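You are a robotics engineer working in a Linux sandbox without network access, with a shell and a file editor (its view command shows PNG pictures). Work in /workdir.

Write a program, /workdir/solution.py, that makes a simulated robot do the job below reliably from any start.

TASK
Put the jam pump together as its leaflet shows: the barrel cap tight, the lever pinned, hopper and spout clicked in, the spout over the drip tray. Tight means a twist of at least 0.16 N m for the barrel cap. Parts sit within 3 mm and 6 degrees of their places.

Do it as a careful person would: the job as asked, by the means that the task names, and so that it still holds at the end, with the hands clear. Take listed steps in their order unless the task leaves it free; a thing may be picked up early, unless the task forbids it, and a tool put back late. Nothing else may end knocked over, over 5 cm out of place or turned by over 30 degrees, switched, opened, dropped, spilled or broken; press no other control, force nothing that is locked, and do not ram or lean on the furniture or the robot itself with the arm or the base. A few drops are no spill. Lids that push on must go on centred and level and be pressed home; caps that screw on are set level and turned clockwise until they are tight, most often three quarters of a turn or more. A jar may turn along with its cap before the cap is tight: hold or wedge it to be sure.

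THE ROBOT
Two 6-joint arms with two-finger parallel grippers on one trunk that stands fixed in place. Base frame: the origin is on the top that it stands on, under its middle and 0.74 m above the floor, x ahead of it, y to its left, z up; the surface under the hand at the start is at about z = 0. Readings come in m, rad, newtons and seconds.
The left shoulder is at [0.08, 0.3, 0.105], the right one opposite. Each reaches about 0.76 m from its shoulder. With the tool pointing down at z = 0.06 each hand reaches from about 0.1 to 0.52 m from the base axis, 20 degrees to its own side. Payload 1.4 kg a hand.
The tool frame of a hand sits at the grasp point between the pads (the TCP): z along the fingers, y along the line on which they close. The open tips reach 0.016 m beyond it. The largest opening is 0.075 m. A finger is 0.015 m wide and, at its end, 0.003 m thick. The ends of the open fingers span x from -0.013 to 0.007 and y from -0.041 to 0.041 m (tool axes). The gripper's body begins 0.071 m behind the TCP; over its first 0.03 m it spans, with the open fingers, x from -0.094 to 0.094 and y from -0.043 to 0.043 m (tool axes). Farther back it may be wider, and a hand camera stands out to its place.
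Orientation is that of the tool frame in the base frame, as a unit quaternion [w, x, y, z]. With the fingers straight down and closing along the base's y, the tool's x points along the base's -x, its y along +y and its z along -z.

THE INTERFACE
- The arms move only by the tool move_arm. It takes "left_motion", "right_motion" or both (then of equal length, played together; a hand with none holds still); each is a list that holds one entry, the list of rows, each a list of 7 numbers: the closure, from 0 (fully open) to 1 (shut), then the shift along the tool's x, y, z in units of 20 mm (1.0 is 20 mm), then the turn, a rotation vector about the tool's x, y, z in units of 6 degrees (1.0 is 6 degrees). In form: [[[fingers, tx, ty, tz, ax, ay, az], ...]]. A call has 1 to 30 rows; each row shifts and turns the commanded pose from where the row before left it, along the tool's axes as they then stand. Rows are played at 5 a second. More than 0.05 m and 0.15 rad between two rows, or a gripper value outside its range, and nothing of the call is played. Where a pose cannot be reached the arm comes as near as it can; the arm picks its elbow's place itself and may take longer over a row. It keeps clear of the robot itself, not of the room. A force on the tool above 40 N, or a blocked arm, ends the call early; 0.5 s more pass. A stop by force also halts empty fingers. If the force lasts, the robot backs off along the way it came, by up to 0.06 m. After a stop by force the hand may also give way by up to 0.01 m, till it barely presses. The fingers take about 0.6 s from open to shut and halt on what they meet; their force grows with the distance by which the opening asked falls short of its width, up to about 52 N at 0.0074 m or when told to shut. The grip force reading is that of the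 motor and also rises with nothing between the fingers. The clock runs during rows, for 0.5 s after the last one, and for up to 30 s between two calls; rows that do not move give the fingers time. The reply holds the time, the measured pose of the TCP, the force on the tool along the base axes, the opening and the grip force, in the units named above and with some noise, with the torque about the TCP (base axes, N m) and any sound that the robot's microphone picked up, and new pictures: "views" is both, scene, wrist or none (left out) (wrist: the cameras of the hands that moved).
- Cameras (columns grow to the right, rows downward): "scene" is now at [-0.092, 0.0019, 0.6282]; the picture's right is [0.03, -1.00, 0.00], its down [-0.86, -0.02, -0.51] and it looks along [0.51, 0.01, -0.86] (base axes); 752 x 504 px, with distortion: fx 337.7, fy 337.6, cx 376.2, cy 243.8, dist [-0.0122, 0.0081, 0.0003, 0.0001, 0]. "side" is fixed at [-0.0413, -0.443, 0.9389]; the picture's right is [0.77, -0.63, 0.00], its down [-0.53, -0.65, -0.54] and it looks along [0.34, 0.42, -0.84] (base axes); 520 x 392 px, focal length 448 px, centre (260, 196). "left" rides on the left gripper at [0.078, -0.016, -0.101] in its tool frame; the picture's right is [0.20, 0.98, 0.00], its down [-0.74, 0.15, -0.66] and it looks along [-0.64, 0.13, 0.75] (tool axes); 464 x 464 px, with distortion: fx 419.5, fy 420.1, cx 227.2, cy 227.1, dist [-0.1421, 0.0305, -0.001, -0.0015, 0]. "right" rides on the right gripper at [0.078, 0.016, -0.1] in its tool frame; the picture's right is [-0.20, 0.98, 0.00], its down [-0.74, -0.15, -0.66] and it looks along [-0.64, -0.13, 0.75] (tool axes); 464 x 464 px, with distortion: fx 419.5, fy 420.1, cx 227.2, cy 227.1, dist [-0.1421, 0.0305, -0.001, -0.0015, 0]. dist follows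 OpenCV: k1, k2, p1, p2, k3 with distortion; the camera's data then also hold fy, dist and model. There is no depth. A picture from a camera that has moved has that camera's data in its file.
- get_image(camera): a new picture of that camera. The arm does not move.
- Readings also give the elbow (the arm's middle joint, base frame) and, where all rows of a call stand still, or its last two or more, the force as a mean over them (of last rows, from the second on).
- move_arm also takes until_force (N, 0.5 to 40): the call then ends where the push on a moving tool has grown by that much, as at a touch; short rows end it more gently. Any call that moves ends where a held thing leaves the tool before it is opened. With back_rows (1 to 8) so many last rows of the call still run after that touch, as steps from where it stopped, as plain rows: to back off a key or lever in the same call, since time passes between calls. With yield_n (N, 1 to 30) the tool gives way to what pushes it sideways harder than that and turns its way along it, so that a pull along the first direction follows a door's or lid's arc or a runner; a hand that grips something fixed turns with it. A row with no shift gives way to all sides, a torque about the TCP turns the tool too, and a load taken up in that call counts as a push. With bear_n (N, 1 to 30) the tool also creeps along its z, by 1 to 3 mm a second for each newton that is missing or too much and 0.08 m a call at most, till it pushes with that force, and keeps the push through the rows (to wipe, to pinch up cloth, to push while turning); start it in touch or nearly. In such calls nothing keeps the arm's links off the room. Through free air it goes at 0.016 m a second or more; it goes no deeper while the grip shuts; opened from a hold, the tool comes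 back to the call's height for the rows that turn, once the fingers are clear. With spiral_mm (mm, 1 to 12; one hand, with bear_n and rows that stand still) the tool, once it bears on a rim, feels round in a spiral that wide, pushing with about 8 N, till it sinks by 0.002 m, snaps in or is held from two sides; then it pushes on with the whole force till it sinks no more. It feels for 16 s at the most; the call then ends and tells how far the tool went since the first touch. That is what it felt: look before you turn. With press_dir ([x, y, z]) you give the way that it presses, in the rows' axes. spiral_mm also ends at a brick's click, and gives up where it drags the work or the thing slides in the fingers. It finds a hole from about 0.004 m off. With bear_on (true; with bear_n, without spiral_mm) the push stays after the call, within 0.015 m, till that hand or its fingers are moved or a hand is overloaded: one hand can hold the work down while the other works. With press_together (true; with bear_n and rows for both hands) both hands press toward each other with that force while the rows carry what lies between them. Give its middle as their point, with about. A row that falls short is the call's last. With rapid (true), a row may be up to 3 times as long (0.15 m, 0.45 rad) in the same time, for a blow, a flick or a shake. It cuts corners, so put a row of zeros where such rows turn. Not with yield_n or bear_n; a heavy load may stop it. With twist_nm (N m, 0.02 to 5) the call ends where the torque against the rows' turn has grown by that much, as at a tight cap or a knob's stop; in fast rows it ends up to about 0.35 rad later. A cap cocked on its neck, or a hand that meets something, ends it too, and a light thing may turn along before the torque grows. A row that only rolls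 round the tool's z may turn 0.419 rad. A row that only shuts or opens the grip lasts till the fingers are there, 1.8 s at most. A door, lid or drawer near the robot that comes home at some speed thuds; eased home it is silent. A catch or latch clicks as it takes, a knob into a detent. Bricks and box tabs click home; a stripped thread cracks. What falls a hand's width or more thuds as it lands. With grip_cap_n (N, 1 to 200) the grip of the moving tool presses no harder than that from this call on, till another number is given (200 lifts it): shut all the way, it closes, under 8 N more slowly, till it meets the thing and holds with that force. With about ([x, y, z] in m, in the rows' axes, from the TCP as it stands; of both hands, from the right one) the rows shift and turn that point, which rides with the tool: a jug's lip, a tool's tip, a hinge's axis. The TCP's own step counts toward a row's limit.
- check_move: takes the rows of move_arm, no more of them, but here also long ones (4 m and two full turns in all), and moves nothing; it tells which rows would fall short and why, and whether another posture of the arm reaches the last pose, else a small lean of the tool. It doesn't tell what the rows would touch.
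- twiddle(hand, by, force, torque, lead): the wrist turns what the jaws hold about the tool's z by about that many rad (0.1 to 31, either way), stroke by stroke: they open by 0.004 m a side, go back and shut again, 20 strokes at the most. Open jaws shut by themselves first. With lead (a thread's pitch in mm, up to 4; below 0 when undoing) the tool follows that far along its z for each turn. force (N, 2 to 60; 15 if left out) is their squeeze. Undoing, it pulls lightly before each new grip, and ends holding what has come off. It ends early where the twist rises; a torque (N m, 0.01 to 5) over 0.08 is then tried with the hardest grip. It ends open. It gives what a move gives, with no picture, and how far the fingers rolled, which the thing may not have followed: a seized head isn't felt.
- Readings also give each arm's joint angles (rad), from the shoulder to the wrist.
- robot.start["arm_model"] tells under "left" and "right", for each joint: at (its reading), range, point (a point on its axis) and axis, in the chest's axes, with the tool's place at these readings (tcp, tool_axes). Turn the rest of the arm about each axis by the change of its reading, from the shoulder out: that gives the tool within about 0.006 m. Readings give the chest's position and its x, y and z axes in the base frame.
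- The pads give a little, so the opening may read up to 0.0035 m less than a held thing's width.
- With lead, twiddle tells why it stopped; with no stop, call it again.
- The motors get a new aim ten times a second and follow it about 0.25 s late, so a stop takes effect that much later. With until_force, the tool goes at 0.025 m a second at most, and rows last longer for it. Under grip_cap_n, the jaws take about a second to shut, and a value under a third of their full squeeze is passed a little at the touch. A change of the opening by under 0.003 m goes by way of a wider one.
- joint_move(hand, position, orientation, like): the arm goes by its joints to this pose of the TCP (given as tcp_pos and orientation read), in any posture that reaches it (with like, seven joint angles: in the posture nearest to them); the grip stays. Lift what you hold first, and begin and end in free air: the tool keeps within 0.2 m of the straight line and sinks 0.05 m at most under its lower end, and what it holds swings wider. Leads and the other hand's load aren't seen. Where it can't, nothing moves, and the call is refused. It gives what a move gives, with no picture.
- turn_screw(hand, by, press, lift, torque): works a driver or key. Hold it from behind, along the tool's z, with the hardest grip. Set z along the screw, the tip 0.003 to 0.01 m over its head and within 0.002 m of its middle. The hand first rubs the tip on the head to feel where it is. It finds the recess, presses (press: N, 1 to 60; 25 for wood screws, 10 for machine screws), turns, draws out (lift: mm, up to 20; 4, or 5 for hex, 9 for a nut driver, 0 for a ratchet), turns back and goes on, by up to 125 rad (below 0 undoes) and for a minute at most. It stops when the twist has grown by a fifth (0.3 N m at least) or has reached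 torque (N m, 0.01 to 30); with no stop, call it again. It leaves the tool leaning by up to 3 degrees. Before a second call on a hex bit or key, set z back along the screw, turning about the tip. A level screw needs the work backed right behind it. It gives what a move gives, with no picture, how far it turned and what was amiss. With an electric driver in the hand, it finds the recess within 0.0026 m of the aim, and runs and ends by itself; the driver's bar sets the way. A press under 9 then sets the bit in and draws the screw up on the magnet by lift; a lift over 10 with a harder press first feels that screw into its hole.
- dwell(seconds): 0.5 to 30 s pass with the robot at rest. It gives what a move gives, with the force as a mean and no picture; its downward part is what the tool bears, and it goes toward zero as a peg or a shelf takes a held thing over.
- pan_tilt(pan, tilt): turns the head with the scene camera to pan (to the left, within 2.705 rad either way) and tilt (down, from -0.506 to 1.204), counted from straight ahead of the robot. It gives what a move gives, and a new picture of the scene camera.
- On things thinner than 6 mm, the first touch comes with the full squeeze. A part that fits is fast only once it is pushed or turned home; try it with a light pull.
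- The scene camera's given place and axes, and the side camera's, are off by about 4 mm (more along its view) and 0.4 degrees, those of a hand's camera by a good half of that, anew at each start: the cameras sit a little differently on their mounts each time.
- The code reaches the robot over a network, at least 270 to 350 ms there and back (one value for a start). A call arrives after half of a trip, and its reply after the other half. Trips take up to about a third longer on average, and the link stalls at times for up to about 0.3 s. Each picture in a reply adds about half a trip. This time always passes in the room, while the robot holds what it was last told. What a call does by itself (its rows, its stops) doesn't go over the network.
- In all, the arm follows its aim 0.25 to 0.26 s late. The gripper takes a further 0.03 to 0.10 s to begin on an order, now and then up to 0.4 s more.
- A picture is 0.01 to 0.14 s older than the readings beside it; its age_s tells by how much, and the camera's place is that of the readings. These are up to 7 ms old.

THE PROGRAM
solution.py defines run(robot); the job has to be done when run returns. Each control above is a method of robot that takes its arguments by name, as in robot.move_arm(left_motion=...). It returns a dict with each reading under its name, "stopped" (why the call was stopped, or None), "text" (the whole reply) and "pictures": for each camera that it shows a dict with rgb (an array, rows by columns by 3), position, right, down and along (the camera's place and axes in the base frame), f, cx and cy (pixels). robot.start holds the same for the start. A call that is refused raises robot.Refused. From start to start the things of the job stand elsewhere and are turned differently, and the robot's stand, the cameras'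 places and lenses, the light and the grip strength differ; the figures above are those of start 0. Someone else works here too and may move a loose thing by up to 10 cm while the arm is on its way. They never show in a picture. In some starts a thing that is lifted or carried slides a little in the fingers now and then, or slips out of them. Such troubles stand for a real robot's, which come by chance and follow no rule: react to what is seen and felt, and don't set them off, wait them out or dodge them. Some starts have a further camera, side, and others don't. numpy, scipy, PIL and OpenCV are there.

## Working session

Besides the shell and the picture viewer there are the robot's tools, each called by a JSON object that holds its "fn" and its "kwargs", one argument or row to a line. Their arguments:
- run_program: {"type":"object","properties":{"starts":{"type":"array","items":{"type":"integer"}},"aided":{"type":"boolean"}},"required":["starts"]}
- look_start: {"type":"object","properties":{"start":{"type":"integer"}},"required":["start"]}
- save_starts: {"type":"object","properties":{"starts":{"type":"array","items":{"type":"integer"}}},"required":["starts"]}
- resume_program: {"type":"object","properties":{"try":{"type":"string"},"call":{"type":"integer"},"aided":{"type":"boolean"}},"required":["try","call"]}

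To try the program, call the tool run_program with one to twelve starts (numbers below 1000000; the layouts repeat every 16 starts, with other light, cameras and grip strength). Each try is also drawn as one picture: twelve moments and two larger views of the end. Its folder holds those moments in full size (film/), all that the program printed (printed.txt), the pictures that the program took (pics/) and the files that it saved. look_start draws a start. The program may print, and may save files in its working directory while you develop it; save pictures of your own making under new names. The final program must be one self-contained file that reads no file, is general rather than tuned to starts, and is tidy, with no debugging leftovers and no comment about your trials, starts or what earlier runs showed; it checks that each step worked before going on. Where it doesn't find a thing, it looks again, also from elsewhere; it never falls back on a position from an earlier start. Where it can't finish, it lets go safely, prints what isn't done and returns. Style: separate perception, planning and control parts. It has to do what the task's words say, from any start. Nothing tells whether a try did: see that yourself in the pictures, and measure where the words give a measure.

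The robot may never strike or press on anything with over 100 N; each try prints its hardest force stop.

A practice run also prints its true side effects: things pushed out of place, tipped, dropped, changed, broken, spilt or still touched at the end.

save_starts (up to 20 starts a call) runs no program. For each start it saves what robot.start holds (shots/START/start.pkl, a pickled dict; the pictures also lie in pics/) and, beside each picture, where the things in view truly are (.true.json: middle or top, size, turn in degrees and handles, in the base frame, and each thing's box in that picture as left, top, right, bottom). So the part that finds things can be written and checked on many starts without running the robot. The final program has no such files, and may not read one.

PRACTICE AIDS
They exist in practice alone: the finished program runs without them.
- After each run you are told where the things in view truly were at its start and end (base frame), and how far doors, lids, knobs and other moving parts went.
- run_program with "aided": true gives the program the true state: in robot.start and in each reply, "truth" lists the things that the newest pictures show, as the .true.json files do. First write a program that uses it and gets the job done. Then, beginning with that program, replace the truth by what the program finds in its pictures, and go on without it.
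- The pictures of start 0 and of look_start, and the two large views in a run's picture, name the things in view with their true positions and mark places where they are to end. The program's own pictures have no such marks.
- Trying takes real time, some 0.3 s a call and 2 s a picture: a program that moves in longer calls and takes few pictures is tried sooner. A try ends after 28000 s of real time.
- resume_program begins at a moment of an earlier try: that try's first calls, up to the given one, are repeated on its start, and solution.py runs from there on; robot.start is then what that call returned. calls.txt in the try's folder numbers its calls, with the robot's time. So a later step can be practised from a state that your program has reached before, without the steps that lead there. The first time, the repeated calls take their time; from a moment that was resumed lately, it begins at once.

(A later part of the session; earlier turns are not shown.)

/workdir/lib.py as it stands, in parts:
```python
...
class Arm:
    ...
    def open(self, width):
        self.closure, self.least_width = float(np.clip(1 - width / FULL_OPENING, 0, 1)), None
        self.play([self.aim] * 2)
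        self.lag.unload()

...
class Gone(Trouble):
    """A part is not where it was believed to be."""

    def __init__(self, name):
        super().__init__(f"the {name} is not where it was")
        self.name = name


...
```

```bash
cd /workdir && cat src/50_arms.py
```

```text
# ======================================================================================
# Control, part 1: moving the soft arms
# ======================================================================================

ROW_SHIFT, ROW_TURN, MOST_ROWS = 0.02, 6 * DEG, 30
READING_ZERO = np.array([0, 0, 0, 0, math.pi / 2, 0])
PLAY = np.array([0.17, 0.25, 0.35, 0.2, 0.2, 0.18]) * DEG


class Trouble(Exception):
    """A move did not go as planned; the step is begun again from a fresh look."""


def joints_of(reply, hand):
    """The joint readings, made finer by the reading of the tool's pose."""
    q = np.delete(reply[hand + "_joint angles"], 2) - READING_ZERO
    frames = link_frames(hand, q)
    axes = Rotation.from_quat(np.roll(reply[hand + "_orientation"], -1)).as_matrix()
    miss = np.r_[reply[hand + "_tcp_pos"] - frames[6, :3, 3], rotvec(axes @ frames[6, :3, :3].T)]
    jacobian = arm_jacobian(hand, frames, frames[6, :3, 3])
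    weighted = jacobian.T * np.repeat([15.0, 1.4], 3) ** 2
    return q + np.linalg.solve(weighted @ jacobian + np.eye(6), weighted @ miss)


def eased(count):
    """Shares of a way that start and end gently."""
    share = np.arange(1, count + 1) / count
    return share - 0.7 * np.sin(2 * math.pi * share) / (2 * math.pi)


class Lag:
    """Learns by how much each joint stays behind its aim: a sag, and a play that depends on the direction."""

    def __init__(self):
        self.mean = np.c_[np.zeros(6), PLAY]
        self.covariance = np.array([np.diag([0.1 * DEG, 0.3 * play]) ** 2 for play in PLAY])

    def lead(self, direction):
        return self.mean[:, 0] + self.mean[:, 1] * direction

    def unload(self):
        self.mean[:, 0], self.covariance[:, 0, 1], self.covariance[:, 1, 0] = 0, 0, 0
        self.covariance[:, 0, 0] = (0.08 * DEG) ** 2

    def unsettle(self, amount):
        self.covariance[:, 0, 0] += amount ** 2

    def learn(self, direction, behind):
        for joint in np.flatnonzero(direction):
            row = np.array([1.0, direction[joint]])
            cross = self.covariance[joint] @ row
            gain = cross / (row @ cross + (0.06 * DEG) ** 2)
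            self.mean[joint] += gain * np.clip(behind[joint] - row @ self.mean[joint], -DEG, DEG)
            self.covariance[joint] -= np.outer(gain, cross)
        self.mean[:, 1] = np.clip(self.mean[:, 1], 0.2 * PLAY, 2.5 * PLAY)
        self.covariance += np.diag([0.03 * DEG, 0.01 * DEG]) ** 2


class Arm:
    """One arm: keeps track of the commanded pose and turns joint aims into rows."""

    def __init__(self, link, hand):
        self.link, self.belief, self.hand = link, link.belief, hand
        self.aim, self.closure, self.lag = self.q.copy(), 0.0, Lag()
        self.least_width = None     # while it holds something: the opening under which that is gone
        self.way_out = None         # while it is in a tight place: the shift that frees it

    @property
    def q(self):
        return self.belief.joints[self.hand]

    @property
    def model(self):
        return self.belief.arm(self.hand)

    @property
    def tool(self):
        return self.belief.where(self.hand)

    @property
    def width(self):
        return self.belief.openings[self.hand]

    @property
    def grips(self):
        return self.least_width is not None and self.width > self.least_width

    @property
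    def twist(self):
        """The torque with which the hand turns something clockwise, seen from above."""
        return self.link.reply[self.hand + "_ft_torque"][2]

    def _steps(self, aims):
        poses = forward(self.hand, np.array([self.aim, *aims]))
        return np.array([log6(inv(a) @ b) for a, b in zip(poses, poses[1:])])

    def play(self, aims, **options):
        """Plays one row for each aim; returns why it stopped early, or None."""
        for first in range(0, len(aims), MOST_ROWS):
            part = aims[first:first + MOST_ROWS]
            steps = self._steps(part) / np.repeat([ROW_SHIFT, ROW_TURN], 3)
            rows = [[self.closure, *map(float, step)] for step in steps]
            reply = self.link.call("move_arm", **{self.hand + "_motion": [rows]}, **options)
            stop = reply["stopped"] or ("out of reach" in reply["text"] and "out of reach")
            self.aim = (self.q if stop else part[-1]).copy()
            if self.least_width is not None and (not self.grips or "left the tool" in reply["text"]):
                self.least_width = None
                raise Trouble(f"the {self.belief.held(self.hand)} slipped out of the {self.hand} hand")
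            if stop:
                return stop
        return None

    def move(self, aims):
        """Plays the aims, with further rows where they lie too far apart."""
        steps, fine = self._steps(aims), []
        for a, b, step in zip([self.aim, *aims], aims, steps):
            count = 1 + int(max(np.linalg.norm(step[:3]) / 0.045, np.linalg.norm(step[3:]) / 0.135))
            fine += list(np.linspace(a, b, count + 1)[1:])
        stop = self.play(fine)
        if stop:
            raise Trouble(f"the {self.hand} arm was stopped: {stop}")

    def follow(self, waypoints):
        for goal in waypoints:
            steps = self._steps(np.linspace(self.aim, goal, 11)[1:])
            size = np.maximum(np.linalg.norm(steps[:, :3], axis=1) / 0.026, np.linalg.norm(steps[:, 3:], axis=1) / 0.08)
            start, end = self.aim, goal + self.lag.lead(0)
            self.move([start + share * (end - start) for share in eased(int(size.sum()) + 2)])
        self.lag.unsettle(0.08 * DEG)

    def anchor(self):
        """Names the aim outright, in free air; the sum of many rows drifts from it by millimetres."""
        tool = forward(self.hand, self.aim)
        with contextlib.suppress(Trouble):
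            self.link.call("joint_move", hand=self.hand, position=tool[:3, 3].tolist(),
                           orientation=np.roll(Rotation.from_matrix(tool[:3, :3]).as_quat(), 1).tolist(),
                           like=np.insert(self.aim + READING_ZERO, 2, 0).tolist())

    def _leads(self, goals):
        """Aims that take the joints through these readings in spite of their play, and each joint's last direction."""
        reached, lead, direction, aims = self.q, self.aim - self.q, np.zeros(6), []
        lead = np.clip(lead, self.lag.lead(-1), self.lag.lead(1))
        for goal in goals:
            moves = np.abs(goal - reached) > 0.045 * DEG
            direction = np.where(moves, np.sign(goal - reached), direction)
            reached, lead = np.where(moves, goal, reached), np.where(moves, self.lag.lead(direction), lead)
            aims.append(reached + lead)
        return aims, direction

    def _joints(self, tools, load=0.0):
        q = self.model.joints(np.array(tools), load)
        if joint_margin(q).min() < 0.01:
            raise Trouble(f"the {self.hand} arm does not reach")
        return q

    def glide(self, tool, step=0.008):
        """Moves the tool along a straight line to a true pose, in free air."""
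        distance, angle = gap(self.tool, tool)
        shares = eased(1 + int(max(distance / step, angle / 0.04)))
        aims, direction = self._leads(self._joints([blend(self.tool, tool, share) for share in shares]))
        before = self.q
        self.move(aims + aims[-1:])
        self.lag.learn(direction * (np.abs(self.q - before) < 6 * DEG), self.aim - self.q)

    def withdraw(self):
        """Leaves a tight place by the way out, tipping the tool outward where the arm would not reach otherwise."""
        if self.way_out is None:
            return
        tool, way, self.way_out = self.tool, self.way_out, None
        across = unit(np.cross(tool[:3, 3] - arm_root(self.hand), EZ))
        for share, angle in itertools.product((1, 0.7, 0.4), np.r_[0:50:5, -5:-25:-5] * DEG):
            end = pose(tool[:3, 3] + share * way, rot(across * angle) @ tool[:3, :3])
            q = self.model.joints(np.array([blend(tool, end, part) for part in np.linspace(0.1, 1, 10)]))
            if joint_margin(q).min() > 0.02:
                self.glide(end, 0.012)
                return

    def miss(self, tool, point, way):
        """How far a point of the tool frame is from where the pose puts it; along way that counts for little."""
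        off = apply(self.tool, point) - apply(tool, point)
        return np.linalg.norm(off - 0.7 * (off @ way) * way)

    def settle(self, tool, point=np.zeros(3), way=np.zeros(3), tolerance=0.5 * MM):
        for tries in range(5):
            if self.miss(tool, point, way) < tolerance * (1 + 0.2 * tries) and gap(self.tool, tool)[1] < 0.01:
                return
            self.glide(tool)

    def _load(self, q, point, force, torque=np.zeros(3)):
        """The joint torques that make the tool push at a point of its frame, and twist."""
        frames = self.model.frames(q)
        return arm_jacobian(self.hand, frames, apply(frames[6], point)).T @ np.r_[force, torque]

    def sweep(self, tools, point, force, **options):
        """Takes the tool through true poses, one a row, pushing all the while; returns why it stopped, or None."""
        goals = self._joints(tools)
        loads = np.array([self._load(q, point, force) for q in goals])
        aims, _ = self._leads(self._joints(tools, -loads))
        return self.play(list(aims + loads / STIFFNESS), **options)

    def bear(self, tool, point, force, torque=np.zeros(3)):
        """Aims at a pose while pushing with a force at a point of the tool frame; returns the pose that it gets to."""
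        load = self._load(self.q, point, force, torque)
        goal = self._joints([tool], -load)[0]
        direction = np.sign(goal - self.q) * (np.abs(goal - self.q) > 0.045 * DEG)
        aim = goal + self.lag.lead(direction) + load / STIFFNESS
        count = 1 + int(np.abs(aim - self.aim).max() / 0.03)
        self.move(list(np.linspace(self.aim, aim, count + 1)[1:]))
        return self.model.tool(self.q, -load)

    def relax(self):
        """Takes the strain out of the arm where it stands."""
        for _ in range(3):
            rest = self.q + self.lag.lead(0)
            if (np.abs(self.aim - rest) < 1.3 * PLAY).all():
                return
            self.move(list(np.linspace(self.aim, rest, 2 + int(np.abs(self.aim - rest).max() / 0.03))[1:]))

    def open(self, width):
        self.closure, self.least_width = float(np.clip(1 - width / FULL_OPENING, 0, 1)), None
        self.play([self.aim] * 2)
        self.lag.unload()

    def shut(self, force, width):
        """Closes the fingers; returns whether they hold something of about that width."""
        self.closure = 1.0
        self.play([self.aim] * 4, grip_cap_n=float(force))
        self.lag.unsettle(0.3 * DEG)
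        if max(width - 0.0045, 0.0008) < self.width < width + 0.003:
            self.least_width = 0.45 * self.width
        return self.grips

    def look(self):
        """A picture from the hand's camera, taken at rest, with the fingers masked."""
        self.play([self.aim], views="wrist")
        picture = Picture(self.link.reply["pictures"][self.hand], self.hand + " camera")
        picture.blocked = gripper_mask(picture, self.belief.local(picture.camera), self.width)
        return picture


class Link:
    """Passes calls on to the robot, hands the readings to the belief and listens for catches."""

    def __init__(self, robot, belief):
        self.robot, self.belief, self.catch = robot, belief, None
        self._take(robot.start)
        self.arms = {hand: Arm(self, hand) for hand in HANDS}

    def _take(self, reply):
        self.reply = reply
        for sound in re.findall(r"snap|click|pop", " ".join(re.findall(r"heard:.*", reply["text"]))):
            self.catch = "open" if sound == "pop" else "shut"
        for hand in HANDS:
            self.belief.read(hand, joints_of(reply, hand))
            self.belief.openings[hand] = reply[hand + "_width"]

    def call(self, control, **arguments):
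        try:
            self._take(getattr(self.robot, control)(**arguments))
        except self.robot.Refused as refusal:
            raise Trouble(f"the robot refused a call: {refusal}") from refusal
        return self.reply
```

```bash
cd /workdir && for s in 022_start96:353 022_start98:357 022_start98:382 022_start103:409 022_start105:477 021_start91:355; do r=${s%:*}; n=${s#*:}; echo == $s; awk -v n=$n '$1>=n-12 && $1<=n' runs/$r/log.txt | grep -E "MOVE|shut|fit . lever|TEXT|route" | tail -6 | cut -c1-200; done; echo; grep -h "MOVE lever" runs/02[0-2]*/log.txt | cut -c1-110 | awk '{print $4,$5,$6,$7,$8,$9,$10,$11}' | head -50
```

```text
== 022_start96:353
 343   MOVE lever 1.37 right ('10/5', array([-54.2,  -0. ,  19.5])) (array([109.3,  35.1]), 150)  0.3s
 344     route right 2 0.1s
 348      fit r lever OK  sup 0.83 n 218 sur 1.1 d [0.3 2.5 0.8] [-0.1 -0.  -0.4] vs truth [-1.8 -2.5 -0.1]
 350      fit r lever OK  sup 0.81 n 234 sur 1.0 d [ 0.1 -0.5  0.4] [-0.1 -0.  -0. ] vs truth [-1.7 -2.5 -0.1]
 352     shut w 12.0 F 42.5 True
 353    TEXT stopped in row 5 (right hand): the held thing left the tool; the commanded pose is now the measured one
== 022_start98:357
 349      fit r lever OK  sup 0.79 n 238 sur 1.0 d [ 0.4 -1.3 -0.9] [-0.2 -0.  -0.1] vs truth [ 0.2 -2.2 -0.2]
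 351      fit r lever OK  sup 0.85 n 234 sur 1.2 d [0.8 0.3 0.2] [ 0.1  0.  -0. ] vs truth [ 0.2 -2.5 -0.2]
 354     shut w 12.0 F 37.3 True
 356      fit r lever OK  sup 0.88 n 107 sur 0.7 d [0.5 0.3 0.5] [ 0.4 -1.   0.3] vs truth [ 0.1 -2.   1.3]
 356     route right 4 0.5s
 357    TEXT stopped in row 7 (right hand): the held thing left the tool; the commanded pose is now the measured one
== 022_start98:382
 374      fit r lever OK  sup 0.92 n 188 sur 1.1 d [0.8 0.7 0.6] [0.1 0.1 0.3] vs truth [  3.8 -48.8  -0. ]
 376      fit r lever OK  sup 0.78 n 226 sur 1.5 d [-0.   0.9  0.1] [0.1 0.  0.2] vs truth [  3.6 -48.7  -0. ]
 379     shut w 11.8 F 37.4 True
 381      fit r lever BAD sup 0.51 n 112 sur 0.8 d [ 0.4 -0.4  0.4] [ 0.6 -0.1 -0.3] vs truth [  3.9 -48.5   0.4]
 381     route right 2 0.1s
 382    TEXT stopped in row 16 (right hand): the held thing left the tool; the commanded pose is now the measured one
== 022_start103:409
 401      fit r lever OK  sup 0.88 n 170 sur 1.1 d [-3.7  0.7  0.4] [-0.   0.1  0.1] vs truth [-0.2  1.1 -0.1]
 403      fit r lever OK  sup 0.83 n 224 sur 1.0 d [ 1.1  0.  -0.4] [-0.   0.2 -0. ] vs truth [ 0.4  0.2 -0.1]
 406     shut w 11.8 F 47.7 True
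 408      fit r lever OK  sup 0.83 n 111 sur 1.2 d [ 2.3 -0.2 -0.2] [-0.2 -0.1  0. ] vs truth [ 0.4 -0.4  1. ]
 408     route right 2 0.1s
 409    TEXT heard: thud | stopped in row 7 (right hand): the held thing left the tool; the commanded pose is now the measured one
== 022_start105:477
 467   MOVE lever 0.91 right ('94/40', array([-63.2,   0. ,  19.8])) False  0.1s
 468     route right 2 0.0s
 472      fit r lever OK  sup 0.81 n 179 sur 0.6 d [0.8 1.3 0. ] [0.1 0.  0.3] vs truth [-1.2  1.7 -0. ]
 474      fit r lever OK  sup 0.75 n 229 sur 1.0 d [ 0.9 -0.3 -0.2] [ 0.1 -0.1 -0.1] vs truth [-0.4  1.4 -0.1]
 476     shut w 11.7 F 37.0 True
 477    TEXT stopped in row 5 (right hand): the held thing left the tool; the commanded pose is now the measured one
== 021_start91:355
 347      fit r lever OK  sup 0.78 n 222 sur 0.4 d [-0.4  0.3  0.5] [-0.1  0.  -0.1] vs truth [ 0.2  1.5 -0.1]
 349      fit r lever OK  sup 0.87 n 229 sur 0.3 d [-0.  -0.  -0.1] [-0.   0.   0.1] vs truth [ 0.2  1.6 -0.1]
 352     shut w 12.0 F 42.7 True
 354      fit r lever OK  sup 0.83 n 103 sur 1.1 d [-1.  -0.1 -1.6] [-0.8  0.8  0. ] vs truth [0.7 0.2 0.2]
 354     route right 1 0.0s
 355    TEXT stopped in row 10 (right hand): the held thing left the tool; the commanded pose is now the measured one

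1.08 right ('-86/-15', array([-52.2, 0. , 20.3])) (array([
1.24 right ('90/35', array([-62.1, 0. , 20.1])) False
1.23 left ('-49/40', array([-63.2, 0. , 19.8])) False
1.45 right ('102/-15', array([-52.2, 0. , 20.3])) (array([194.9,
1.47 right ('120/30', array([-61. , 0. , 20.4]))
0.37 right ('-40/25/9', array([-25.1, -0. , 20.5])) (array([190.7,
1.32 right ('-31/0', array([-55., 0., 19.])) (array([165.1, 60.7]),
1.57 right ('60/30', array([-61. , 0. , 20.4]))
1.27 right ('104/0', array([-55., 0., 19.])) (array([205.1, 60.7]),
1.52 right ('60/35', array([-62.1, 0. , 20.1])) False
0.87 left ('-102/40', array([-63.2, 0. , 19.8])) False
0.65 left ('-99/40', array([-46.8, -0. , 19.8])) (array([250.7,
0.56 left ('30/25', array([-59.9, 0. , 20.5])) False
0.81 right ('-68/15/9', array([-52.2, -0. , 20.3])) (array([109.3,
1.29 right ('150/30', array([-61. , 0. , 20.4]))
1.37 right ('10/5', array([-54.2, -0. , 19.5])) (array([109.3,
1.27 right ('150/35', array([-62.1, 0. , 20.1])) False
1.38 right ('-31/0', array([-55., 0., 19.])) (array([ 89.3,
1.32 right ('150/40', array([-63.2, 0. , 19.8])) False
0.95 right ('89/40', array([-93.2, 0. , 19.8])) False
1.46 right ('0/45', array([-64.3, 0. , 19.3])) False
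1.28 right ('103/-5', array([-54.2, 0. , 19.5])) (array([230.7,
1.49 right ('30/40', array([-63.2, 0. , 19.8])) False
1.43 right ('-64/35', array([-62.1, 0. , 20.1])) False
0.41 right ('-40/30/9', array([-24. , -0. , 20.4]))
0.47 right ('-30/20', array([-58.8, 0. , 20.4])) False
0.90 right ('94/40', array([-63.2, 0. , 19.8])) False
1.33 right ('-84/5', array([-54.2, -0. , 19.5])) (array([
1.40 right ('64/30', array([-61. , 0. , 20.4]))
0.86 left ('-102/40', array([-63.2, 0. , 19.8])) False
0.44 left ('-90/45', array([-94.3, 0. , 19.3])) False
0.98 right ('89/40', array([-93.2, 0. , 19.8])) False
1.45 right ('102/-15', array([-52.2, 0. , 20.3])) (array([194.9,
1.47 right ('120/30', array([-61. , 0. , 20.4]))
1.43 right ('-64/35', array([-62.1, 0. , 20.1])) False
1.49 right ('-35/35', array([-62.1, 0. , 20.1])) False
0.91 right ('94/40', array([-63.2, 0. , 19.8])) False
0.71 right ('94/45', array([-64.3, 0. , 19.3])) False
1.01 right ('47/40', array([-63.2, 0. , 19.8])) False
1.02 right ('47/40', array([-63.2, 0. , 19.8])) False
1.31 right ('51/20', array([-51.2, -0. , 20.4])) (array([
1.01 right ('48/40', array([-63.2, 0. , 19.8])) False
1.01 right ('47/40', array([-63.2, 0. , 19.8])) False
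1.01 right ('47/40', array([-63.2, 0. , 19.8])) False
1.30 right ('48/20', array([-51.2, -0. , 20.4])) (array([
1.18 left ('-112/40', array([-63.2, 0. , 19.8])) False
1.28 right ('104/0', array([-55., 0., 19.])) (array([205.1, 60.7]),
1.52 right ('60/35', array([-62.1, 0. , 20.1])) False
0.86 left ('-102/40', array([-63.2, 0. , 19.8])) False
0.67 left ('-99/40', array([-46.8, -0. , 19.8])) (array([250.7,
```

```bash
cd /workdir && python dev/sum.py 022 2>/dev/null > tmp/sum22.txt; grep -E "^==|\[[0-9]+ |\{[0-9]|FALSE|False|None" tmp/sum22.txt | cut -c1-700 | sed -e 's/stopped in row/row/g; s/slipped out of the/slip/g; s/is not where it was/gone/g' | head -70
```

```text
== 022_start100
 228 cap: 1.59r [243 the cap slip right hand] <244 lose cap [0.363, -0.164, 0.009] 180> 1.25r/pinch 1.19l/meet 1.58l . True [-6.1 0.6 0.5] T [-0.3 0.1 0. ] tilt 0 
 573 hopper: 1.58l [590 the hopper slip left hand] <591 lose hopper [0.371, 0.187, 0.043] 71> -9.00N [600 there is no way to move the hopper] -9.00N [601 there is no way to move the hopper] -9.00N [602 there is no way to move the hopper] -9.00N [603 there is no way to move the hopper] -9.00N [604 there is no way to move the hopper] -9.00N [605 there is no way to move the hopper] -9.00N [606 there is no way to move the hopper] -9.00N [607 there is no way to move the hopper] 
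== 022_start101
 42 tray: 1.10l [58 the tray slip left hand] <59 lose tray [0.268, -0.089, 0.017] 20> False [-6.5 7.3 2.8] T [-55.8 -47.2 -2.2] tilt 20 yaw 0 0.21l [114 the tray gone] <114 lose tray [0.268, -0.089, 0.017] 20> 1.11r [126 the tray gone] <126 lose tray [0.268, -0.089, 0.017] 20> 1.11r [141 the tray gone] <141 lose tray [0.268, -0.089, 0.017] 20> 1.11r [159 the tray gone] <159 lose tray [0.268, -0.089, 0.017] 20> 1.11r [175 the tray gone] <175 lose tray [0.268, -0.089, 0.017] 20> 1.11r [191 the tray gone] <191 lose tray [0.268, -0.089, 0.017] 20> 1.11r [207 the tray gone] <207 
== 022_start102
 107 ball: 0.63r [124 the ball slip right hand] <125 lose ball [0.306, 0.167, 0.008] 84> 0.50l True [-24. 0. 0.] T [-0.7 -1.8 0. ] tilt 133 
 251 cap: 1.61r {263 heard: thud} [264 the cap slip right hand] <265 lose cap [0.425, -0.257, 0.009] 0> 1.58r . True [-6. 0.2 0.5] T [-0.4 -0.6 0. ] tilt 0 
 559 spout: 1.39l . True [0.4 0.5 3.8] T [-1.3 2.2 2.6] tilt 0 yaw -6 [603 the spout is not home] 1.47r . True [-0.6 0.1 1.7] T [-0.5 1.1 1.6] tilt 0 yaw -3 
 636 hopper: 1.57r [650 the hopper slip right hand] <651 lose hopper [0.412, 0.058, 0.052] 0> 1.56r . True [-0.6 0.4 0.2] T [ 0.4 -1. 0. ] tilt 0 
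== 022_start103
 133 cage: 0.85l {150 heard: thud} [151 the cage slip left hand] <152 lose cage [0.511, 0.094, 0.015] 0> 0.97l [166 the cage gone] <166 lose cage [0.489, 0.114, 0.015] 0> 0.76l . True [1.1 1.6 1.4] T [-0.3 -0.3 0.5] tilt 0 
 395 lever: 1.43r {409 heard: thud | row 7 (right hand): the h} [409 the lever slip right hand] <410 lose lever [0.401, -0.227, 0.009] 0> 1.49r . . True [0.5 0.7 1.1] T [-1.6 0.1 0.1] tilt 0 yaw 0 
 470 pin: 0.90r [485 the pin slip right hand] <486 lose pin [0.378, -0.218, 0.028] 180> 0.47r/pinch 0.46l/meet 1.04l/rest . 0.91r . True [1.3 2.6 1.4] T [-0.7 1.1 -0. ] tilt 92 yaw -89 
 589 spout: 1.71l(hopper)/rest . 0.78l [639 the spout slip left hand] <640 lose spout [0.395, 0.159, 0.02] 178> 1.45l . . . . . None [4.5 1.3 2.1] T [-31.6 25.8 -51.4] tilt 90 yaw 128 [745 the spout gone] <745 lose spout [0.294, 0.06, 0.03] 90> None [-7.7 9.8 14.4] T [-31.6 25.8 -51.4] tilt 90 yaw 128 [788 the spout gone] <788 lose spout [0.294, 0.06, 0.03] 90> None [0. 0. 0.] T [-31.6 25.8 -51.4] tilt 90 yaw 128 [828 the spout gone] <828 lose spout [0.294, 0.06, 0.03] 90> None [0. 0. 0.] T [-31.6 25.8 -51.4] tilt 90 yaw 128 [870 the spout gone] <870 lose spout [0.294, 0.06, 0.03] 90> None [0. 0. 0.] T [-31.6 25.8 -51.
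== 022_start105
 45 tray: 1.06l . False [1.8 3.3 1. ] T [-0.9 1.5 0.8] tilt 0 yaw -180 [80 the tray is not home] 1.11r [91 the tray gone] <91 lose tray [0.313, 0.06, 0.02] 0> True [1.1 2.1 1.4] T [1.1 1.6 0.8] tilt 0 yaw -180 
 227 piston: 1.58r {240 heard: thud} [241 the piston slip right hand] <242 lose piston [0.391, -0.184, 0.01] 97> 1.34r/pinch 1.31l/meet 1.57l . True [-0.9 0.5 0.6] T [-0.6 -0.7 0. ] tilt 0 
 466 lever: 0.91r {477 row 5 (right hand): the held thing left} [477 the lever slip right hand] <478 lose lever [0.162, -0.122, 0.009] 0> 0.71r {502 heard: thud} [503 the lever slip right hand] <504 lose lever [0.257, -0.077, 0.017] 7> 1.01r [552 the lever gone] <552 lose lever [0.257, -0.077, 0.017] 7> 1.02r [569 the lever gone] <569 lose lever [0.257, -0.077, 0.017] 7> 1.31r/rest [584 the lever gone] <584 lose lever [0.257, -0.077, 0.017] 7> 1.01r [600 the lever gone] <600 lose lever [0.257, -0.077, 0.017] 7> 1.01r [616 the lever gone] <616 lose lever [0.257, -0.077, 0.017] 7> 
== 022_start106
 47 tray: 1.11l [53 the tray gone] <53 lose tray [0.195, 0.127, 0.009] 0> 1.11l . True [0.1 0.9 0.6] T [1.1 0.3 0.8] tilt 0 yaw 0 
 511 spout: 1.27l [526 the spout slip left hand] <527 lose spout [0.182, 0.178, 0.008] 90> 0.95l/pinch 0.96r/meet 0.93r . False [-1.2 0.9 5.6] T [-1.5 3.3 1.6] tilt 0 yaw -8 [599 the spout is not home] 1.48l {611 heard: pop} . True [-0.8 0.3 0.4] T [-1.7 0.4 1.6] tilt 0 yaw -1 
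== 022_start108
 413 spout: 0.75l/rest . 1.04l {463 heard: pop} . True [-1. 0.4 0.3] T [-1.2 -1. 1.6] tilt 0 yaw 1 
 489 hopper: 1.58l [504 the hopper slip left hand] <505 lose hopper [0.33, 0.267, 0.042] 71> 0.09l/pinch <530 lose lid [0.402, 0.375, 0.017] 0> 0.55r/meet 0.60r . True [0.3 0.6 0.9] T [-0.4 -0.1 0. ] tilt 0 
 594 lid: -9.00N [595 there is no way to move the lid] -9.00N [596 there is no way to move the lid] -9.00N [597 there is no way to move the lid] -9.00N [598 there is no way to move the lid] -9.00N [599 there is no way to move the lid] -9.00N [600 there is no way to move the lid] -9.00N [601 there is no way to move the lid] -9.00N [602 there is no way to move the lid] -9.00N [603 there is no way to move the lid] 
== 022_start109
 49 tray: 1.26l/rest . 1.14r [90 the tray gone] <90 lose tray [0.113, -0.112, 0.009] 0> 1.07l . . . . . . . . . . . True [-0.9 1.3 1.3] T [0.1 1.5 0.8] tilt 0 yaw 0 
 256 ball: 0.79l {273 heard: thud} [274 the ball slip left hand] <275 lose ball [0.241, 0.443, 0.008] 75> <279 lose spout [-0.045, 0.483, 0.021] 0> 0.79l True [-24. 0. 0.] T [ 0.2 -0.4 0. ] tilt 75 
 529 lever: 0.67l/rest {544 heard: thud} [545 the lever slip left hand] <546 lose lever [-0.119, 0.054, 0.009] 0> 0.70l/rest . 0.62l . . True [-0. 0.7 0.8] T [-1.9 -0.4 0.1] tilt 0 yaw 1 
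 683 spout: 1.51l [698 the spout slip left hand] <699 lose spout [0.085, 0.589, 0.008] 90> 0.47l/pinch [726 the spout gone] <726 lose spout [0.067, 0.592, 0.008] 90> 0.46l/pinch 0.46r/meet -9.00N [769 there is no way to move the spout] -9.00N [770 there is no way to move the spout] -9.00N [771 there is no way to move the spout] -9.00N [772 there is no way to move the spout] -9.00N [773 there is no way to move the spout] -9.00N [774 there is no way to move the spout] -9.00N [775 there is no way to move the spout] . 
== 022_start96
 115 cage: 1.40l [128 the cage slip left hand] <129 lose cage [0.435, 0.279, 0.015] 0> 1.44l . True [-0. 0.4 1.4] T [-0.5 0.2 0.5] tilt 0 
 342 lever: 1.37r/rest {353 row 5 (right hand): the held thing left} [353 the lever slip right hand] <354 lose lever [0.456, -0.288, 0.008] 90> 0.48r/pinch 0.48l/meet [377 the lever slip right hand] <378 lose lever [0.491, -0.078, 0.008] 90> 0.47r/pinch 0.46l/meet 1.22l/rest . 1.51r . . True [1.3 1.1 1.4] T [-1.2 -0.9 0.1] tilt 180 yaw -179 [487 the lever is not home] 1.50r . . True [1. 1. 0.9] T [-1. 1.1 0.1] tilt 180 yaw 180 
 565 spout: 0.67r/rest . . 1.48l {624 heard: pop} . True [-0.9 0.3 0.3] T [-1.5 -0. 1.6] tilt 0 yaw 0 
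== 022_start97
 203 cap: 1.60r {216 heard: thud} [217 the cap slip right hand] <218 lose cap [0.242, -0.08, 0.009] 180> 1.24r/pinch 1.25l/meet 1.61l . True [-6.5 0.4 0.4] T [-0.7 0.3 0. ] tilt 0 
 494 spout: 0.73l [511 the spout slip left hand] <512 lose spout [0.26, 0.193, 0.007] 75> 0.94r/pinch 0.67l/meet [541 the spout gone] 0.65l/meet [550 the spout gone] 0.65l/meet [560 the spout gone] 0.66l/meet [570 the spout gone] 0.66l/meet [580 the spout gone] 0.66l/meet [589 the spout gone] 0.66l/meet [598 the spout gone] 0.66l/meet [607 the spout gone] . 
== 022_start98
 87 ball: 0.61l [103 the ball slip left hand] <104 lose ball [0.485, 0.232, 0.008] 6> 0.61l True [-24. 0. 0.] T [-1.3 -0.3 0. ] tilt 162 
 342 lever: 1.07r/rest {357 row 7 (right hand): the held thing left} [357 the lever slip right hand] <358 lose lever [0.492, -0.079, 0.009] 0> FALSE 369 sight lever 1.07 YES close err 52 1.26r {382 row 16 (right hand): the held thing lef} [382 the lever slip right hand] <383 lose lever [0.442, -0.104, 0.008] 90> <387 lose spout [0.423, -0.179, 0.008] 90> 0.29r/pinch 0.65l/meet 0.96l . . True [0.8 0.7 0.4] T [-0.6 0.1 0.1] tilt 0 yaw 0 
 464 pin: 0.91r {483 heard: thud} [484 the pin slip right hand] <485 lose pin [0.409, -0.105, 0.01] 90> 0.72r . None [-5.2 12.5 1.8] T [ 6.3 -140.9 -121. ] tilt 180 yaw 176 [549 the pin gone] <549 lose pin [0.447, -0.183, 0.028] 180> 0.47r/pinch 0.45l/meet 1.04l/rest . 0.92r . True [0.7 0.6 0.8] T [-0.7 1.1 -0. ] tilt 92 yaw 88 
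 755 lid: 1.57l {770 heard: thud} [771 the lid slip left hand] <772 lose lid [0.445, 0.183, 0.017] 0> 1.48l {792 row 5 (left hand): the held thing left } [792 the lid slip left hand] <793 lose lid [0.445, 0.184, 0.017] 0> 1.49l . True [-0.3 0.5 0.2] T [ 0.7 -0.3 0.7] tilt 0 
== 022_start99
 165 piston: 1.59l [180 the piston slip left hand] <181 lose piston [0.228, -0.034, 0.01] 97> 1.42l/pinch 1.33r/meet 1.57r . True [-0.1 0.2 0.1] T [-1. 0.8 0. ] tilt 0 
 494 spout: 0.47l/rest [508 the spout slip left hand] <509 lose spout [0.334, 0.16, 0.048] 80> None [0. 0. 0.] T [ 4.8 32.4 -33.4] tilt 80 yaw 55 [555 the spout gone] <555 lose spout [0.334, 0.16, 0.048] 80> None [ 4.2 10.9 18.3] T [ 4.8 32.4 -33.4] tilt 80 yaw 55 [599 the spout gone] <599 lose spout [0.334, 0.16, 0.048] 80> None [0. 0. 0.] T [ 4.8 32.4 -33.4] tilt 80 yaw 55 [638 the spout gone] <638 lose spout [0.334, 0.16, 0.048] 80> None [0. 0. 0.] T [ 4.8 32.4 -33.4] tilt 80 yaw 55 [680 the spout gone] <680 lose spout [0.334, 0.16, 0.048] 80> None [0. 0. 0.] T [ 4.8 32.4 -33.4] tilt 80 yaw 55 [718 the spout is not 
```

```bash
cd /workdir && awk '$1>=512 && $1<=551' runs/022_start97/log.txt | grep -vE "settle|route|fit . (base|leaflet)" | cut -c1-190 | head -60; cat dev/pics.py | head -30
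```

```text
 512   LOSE spout {'name': 'filling spout', 'centre': [0.26, 0.193, 0.007], 'size': [0.022, 0.073, 0.041], 'yaw': -54.0, 'tilt': 75, 'foot_top_z': [-0.017, 0.031]}
 513    misses lid False sup 0.84 n 343 sur 0.5
 513    misses hopper False None
 515    misses lid False sup 0.85 n 343 sur 0.6
 515    misses hopper False sup 0.76 n 589 sur 0.4
 515    sight spout 1.29 no  far err 3 tilt 88/75 yaw 37
 515   scan scene camera missing ['spout'] 1.5s
 516    misses lid False sup 0.85 n 342 sur 0.6
 516    misses hopper False sup 0.77 n 589 sur 0.4
 516   scan scene camera missing ['spout'] 0.4s
 517    misses lid False sup 0.84 n 342 sur 0.6
 517    misses hopper False sup 0.79 n 589 sur 0.6
 517   scan scene camera missing ['spout'] 0.2s
 517   focus [261.4 195.    8.1]
 520      fit r tray OK  sup 0.71 n 144 sur 2.2 d [-0.7  0.5  4.1] [ 0.1  0.1 -0. ] vs truth [-1.4 -1.1 -1.2]
 520      fit r hopper OK  sup 0.71 n 266 sur 1.4 d [-0.5  0.  -0.6] [-0.  -0.   0.1] vs truth [0.1 0.1 0. ]
 520      fit r lid OK  sup 0.72 n 289 sur 0.9 d [-0.3 -0.2 -0.4] [-0.1 -0.   0. ] vs truth [-0.5 -0.1 -0.7]
 520    sight spout 1.02 YES close err 2 tilt 87/75 yaw 36
 520      fit r spout OK  sup 0.56 n 197 sur 0.7 d [0.3 1.  0.2] [ 1.2 -0.2 -0.2] vs truth [ 1.3 -0.1  1.8]
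 520   scan right camera missing [] 1.5s
 520   MOVE spout 0.94 right ('73/40', array([-47.7, -12.4,  33. ])) False PINCH 1.3s
 525      fit r spout OK  sup 0.50 n 202 sur 2.2 d [-2.1  0.6  1. ] [ 4.6 -0.4 -0.4] vs truth [ 0.1 -1.6  2.8]
 525      fit r hopper OK  sup 0.63 n 206 sur 1.7 d [ 1.3 -0.9  1.2] [ 0.  -0.  -0.2] vs truth [0.3 0.2 0. ]
 527      fit r spout OK  sup 0.55 n 174 sur 0.6 d [-0.2 -0.3  0. ] [ 0.1 -0.1  0. ] vs truth [-1.7 -1.8  2.3]
 527      fit r hopper OK  sup 0.76 n 127 sur 1.1 d [ 0.4  0.5 -0.6] [-0.1  0.   0. ] vs truth [0.3 0.2 0. ]
 530     shut w 5.3 F 33.9 True
 532      fit r spout OK  sup 0.64 n 29 sur 3.1 d [  1.  -13.    1.6] [ -2.5  -4.4 -14.7] vs truth [-0.4 -3.9  7.9]
 533    misses lid False sup 0.86 n 343 sur 0.7
 533    misses hopper False sup 0.89 n 128 sur 0.4
 533   MOVE spout 0.67 left ('24/86/-80', array([-1.6, -0.4, 36.3])) False MEET [ 228.4 -111.7  164. ] [-47.8   7.8 -13.9] 0.3s
 537      fit r spout OK  sup 0.70 n 25 sur 0.7 d [-0.8 -1.3  0.5] [-0.3 -0.2 -0.3] vs truth [-2.4 -6.2  6.8]
 541      fit l spout BAD sup 0.31 n 121 sur 6.5 d [ 0.8  8.1 -2.7] [-4.9  0.3  3.3] vs truth [-2.3 -6.2  6.8]
 541    misses spout True sup 0.31 n 121 sur 6.5
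 541 TROUBLE the spout is not where it was
 542    misses lid False sup 0.86 n 343 sur 0.8
 542    misses hopper False sup 0.74 n 589 sur 0.2
 542   MOVE spout 0.65 left ('7/-3/-46', array([-1.6, -0.4, 36.3])) False MEET [196.9 -64.  161.1] [-53.2   7.5 -27.2] 0.3s
 546      fit r spout BAD sup 0.62 n 24 sur 0.5 d [-0.2 -0.1  0.1] [-0.1 -0.1 -0. ] vs truth [-3.8 -5.   7.9]
 550      fit l spout BAD sup 0.23 n 97 sur 2.5 d [-2.   2.2 -1.6] [-0.7  0.3  1.1] vs truth [-3.8 -4.8  7.1]
 550    misses spout True sup 0.23 n 97 sur 2.5
 550 TROUBLE the spout is not where it was
 551    misses lid False sup 0.85 n 343 sur 0.6
 551    misses hopper False sup 0.75 n 578 sur 0.3
 551   MOVE spout 0.65 left ('-8/6/-52', array([-1.6, -0.4, 36.3])) False MEET [358.9  79.4 174.9] [-48.   -9.6  -0.6] 0.3s
"usage: pics.py run call[:name,name] ... -> tmp/a.png ; overlays the fitted shapes"
import sys; sys.path.insert(0,'/workdir')
from dev.rec import *
from tools import *
import lib
run=sys.argv[1]; R={n:r for n,k,a,r in read(run)}
F=[]
try:
    f=open(f'/workdir/runs/{run}/fits.pkl','rb')
    while True: F.append(pickle.load(f))
except Exception: pass
ims=[]; K=float(os.environ.get('K',1))
for a in sys.argv[2:]:
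    n,_,names=a.partition(':'); n=int(n); r=R[n]
    for cam,d in r['pictures'].items():
        p=lib.Picture(d); items=[(lib.SHAPES[f[2]],f[4],(),(0,255,0) if f[5] else (255,0,0)) for f in F if f[0]==n and f[2] in names.split(',') and f[4] is not None]
        ims.append(label(draw(p,items,k=K,flip=cam in lib.HANDS),n))
save('a',grid(ims,int(os.environ.get('N',3))))
```

```bash
cd /workdir && N=4 K=0.8 python dev/pics.py 022_start97 527:spout 532:spout 537:spout 541:spout && python - <<'E'
from PIL import Image
print(Image.open('/workdir/tmp/a.png').size)
E
```

```text
(1484, 371)
```

View /workdir/tmp/a.png

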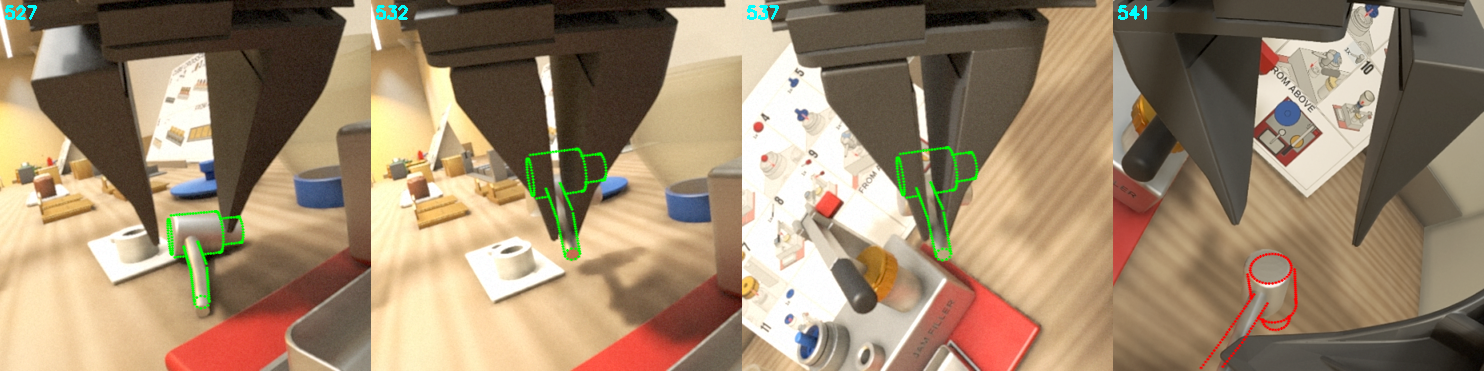

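```bash
cd /workdir && f(){ awk -v a=$2 -v b=$3 '$1>=a && $1<=b' runs/022_start$1/log.txt | grep -E "$4" | grep -vE "settle|route" | sed -e 's/  */ /g' | cut -c1-170; }; echo == 109; f 109 699 770 "spout" | grep -v "scan " | head -42; echo == 108; f 108 505 596 "lid|MOVE" | grep -v "scan " | head -30
```

```text
== 109
 699 LOSE spout {'name': 'filling spout', 'centre': [0.085, 0.589, 0.008], 'size': [0.022, 0.073, 0.041], 'yaw': -101.0, 'tilt': 90, 'foot_top_z': [-0.008, 0.023]}
 702 sight spout 0.95 no far err 243 tilt 91/90 yaw 103
 711 sight spout 0.96 no close err 6 tilt 91/90 yaw -95
 713 sight spout 0.97 YES close err 7 tilt 91/90 yaw -101
 713 fit l spout OK sup 0.57 n 203 sur 0.3 d [-0. -0.4 -0.1] [-0.2 -0.1 0.4] vs truth [ 3.1 -2. -1.2]
 713 MOVE spout 0.47 left ('68/20', array([-32.5, 14. , 31.8])) False PINCH 1.1s
 717 fit l spout OK sup 0.68 n 124 sur 3.9 d [-6.6 -1.3 -0.3] [1.9 9.9 3.1] vs truth [ 0.1 0.6 -3.4]
 719 fit l spout OK sup 0.68 n 194 sur 3.0 d [-0.4 1.2 0.9] [-1.1 0.2 0. ] vs truth [-0.5 1. -2.8]
 726 TROUBLE the spout is not where it was
 726 LOSE spout {'name': 'filling spout', 'centre': [0.067, 0.592, 0.008], 'size': [0.022, 0.073, 0.041], 'yaw': -115.0, 'tilt': 90, 'foot_top_z': [-0.008, 0.023]}
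 737 sight spout 1.22 YES close err 2 tilt 90/90 yaw -90
 737 fit l spout OK sup 0.70 n 196 sur 1.0 d [ 0.1 -2.1 0.9] [-0.5 -0.5 -1.1] vs truth [0. 1.7 0.4]
 737 MOVE spout 0.46 left ('65/0', array([-39.1, 10.6, 32.2])) False PINCH 0.8s
 741 fit l spout OK sup 0.65 n 159 sur 1.5 d [-0.8 -2.4 -0.3] [ 0.5 -0.4 0.2] vs truth [ 0.5 2. -0.6]
 743 fit l spout OK sup 0.62 n 196 sur 1.3 d [-0.1 -0.9 -0.2] [ 0.4 -0.1 0.4] vs truth [ 0.6 2. -1.1]
 750 fit l spout OK sup 0.67 n 151 sur 3.1 d [4.7 0.2 3.4] [-2.9 -6.4 0.6] vs truth [0.1 2. 0.1]
 751 MOVE spout 0.46 right ('-52/89/83', array([-1.7, 0. , 36.3])) False MEET [226.1 -33.8 173.2] [ 26.4 -13. 41.2] 0.3s
 756 fit l spout OK sup 0.62 n 149 sur 1.4 d [-0.3 -0.8 0.1] [-0.5 -0.1 -1. ] vs truth [ 0.4 -0.9 0.6]
 760 fit r spout OK sup 0.61 n 123 sur 3.2 d [ 1. 1.8 -0.6] [ 0.8 -0.1 3.5] vs truth [ 1.6 -0.9 0.1]
 762 fit r spout OK sup 0.68 n 115 sur 2.4 d [-0. 1.1 -0.8] [ 0.5 -0.1 -0.1] vs truth [ 1.8 -0.3 0.2]
 768 fit r spout OK sup 0.79 n 132 sur 1.6 d [0.6 0.2 0. ] [ 0.6 -2.8 -0.6] vs truth [ 1.4 0.4 -0.9]
 769 MOVE spout -9.00 None None False 0.8s
 769 TROUBLE there is no way to move the spout
 770 MOVE spout -9.00 None None False 1.1s
 770 TROUBLE there is no way to move the spout
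== 108
 506 misses lid False sup 0.78 n 342 sur 0.5
 508 misses lid False sup 0.77 n 342 sur 0.6
 509 misses lid False sup 0.75 n 342 sur 0.7
 510 misses lid False sup 0.72 n 272 sur 0.9
 514 fit l lid OK sup 0.83 n 312 sur 1.0 d [-0.6 0.5 0.1] [-0.1 0. 0.1] vs truth [-1.1 0.1 -0.8]
 514 MOVE hopper 0.09 left ('-80/-20', array([-6.8, 0. , 8.9])) False PINCH 0.5s
 530 misses lid True sup 0.51 n 120 sur 0.8
 530 LOSE lid {'name': 'hopper lid', 'centre': [0.402, 0.375, 0.017], 'size': [0.096, 0.096, 0.033], 'yaw': 166.0, 'tilt': 0, 'foot_top_z': [0.0, 0.033]}
 532 sight lid 1.83 no far err 15 tilt 177/0
 549 sight lid 1.59 YES close err 2 tilt 171/0
 549 fit l lid OK sup 0.95 n 150 sur 1.4 d [-0.4 -0.7 3.9] [-0.2 -0.1 0.2] vs truth [ 0.2 0.5 -2.3]
 549 MOVE hopper 0.55 right ('133/22/57', array([ -6.3, 45. , 102.3])) False MEET [274.4 147.7 197.7] [ 58.4 28.7 -71.3] 0.5s
 567 misses lid False None
 567 MOVE hopper 0.60 right ('29/85/52', array([ -4.6, 44.3, 103.2])) False 0.1s
 577 fit r lid BAD sup 0.61 n 162 sur 3.6 d [ 0.6 -3. 6.1] [ 0. -1.3 2.9] vs truth [ 0.1 0.5 -2.3]
 580 fit r lid OK sup 0.62 n 158 sur 3.9 d [ 0.5 -3.4 5.9] [ 2.6 -0.8 2.1] vs truth [ 0.4 -0.6 -3.3]
 594 CHECKPOINT lid cpu 79
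 594 STEP lid
 595 misses lid False sup 0.62 n 237 sur 4.6
 595 MOVE lid -9.00 None None False 0.0s
 595 TROUBLE there is no way to move the lid
 596 misses lid False sup 0.63 n 237 sur 4.6
 596 MOVE lid -9.00 None None False 0.0s
 596 TROUBLE there is no way to move the lid
```

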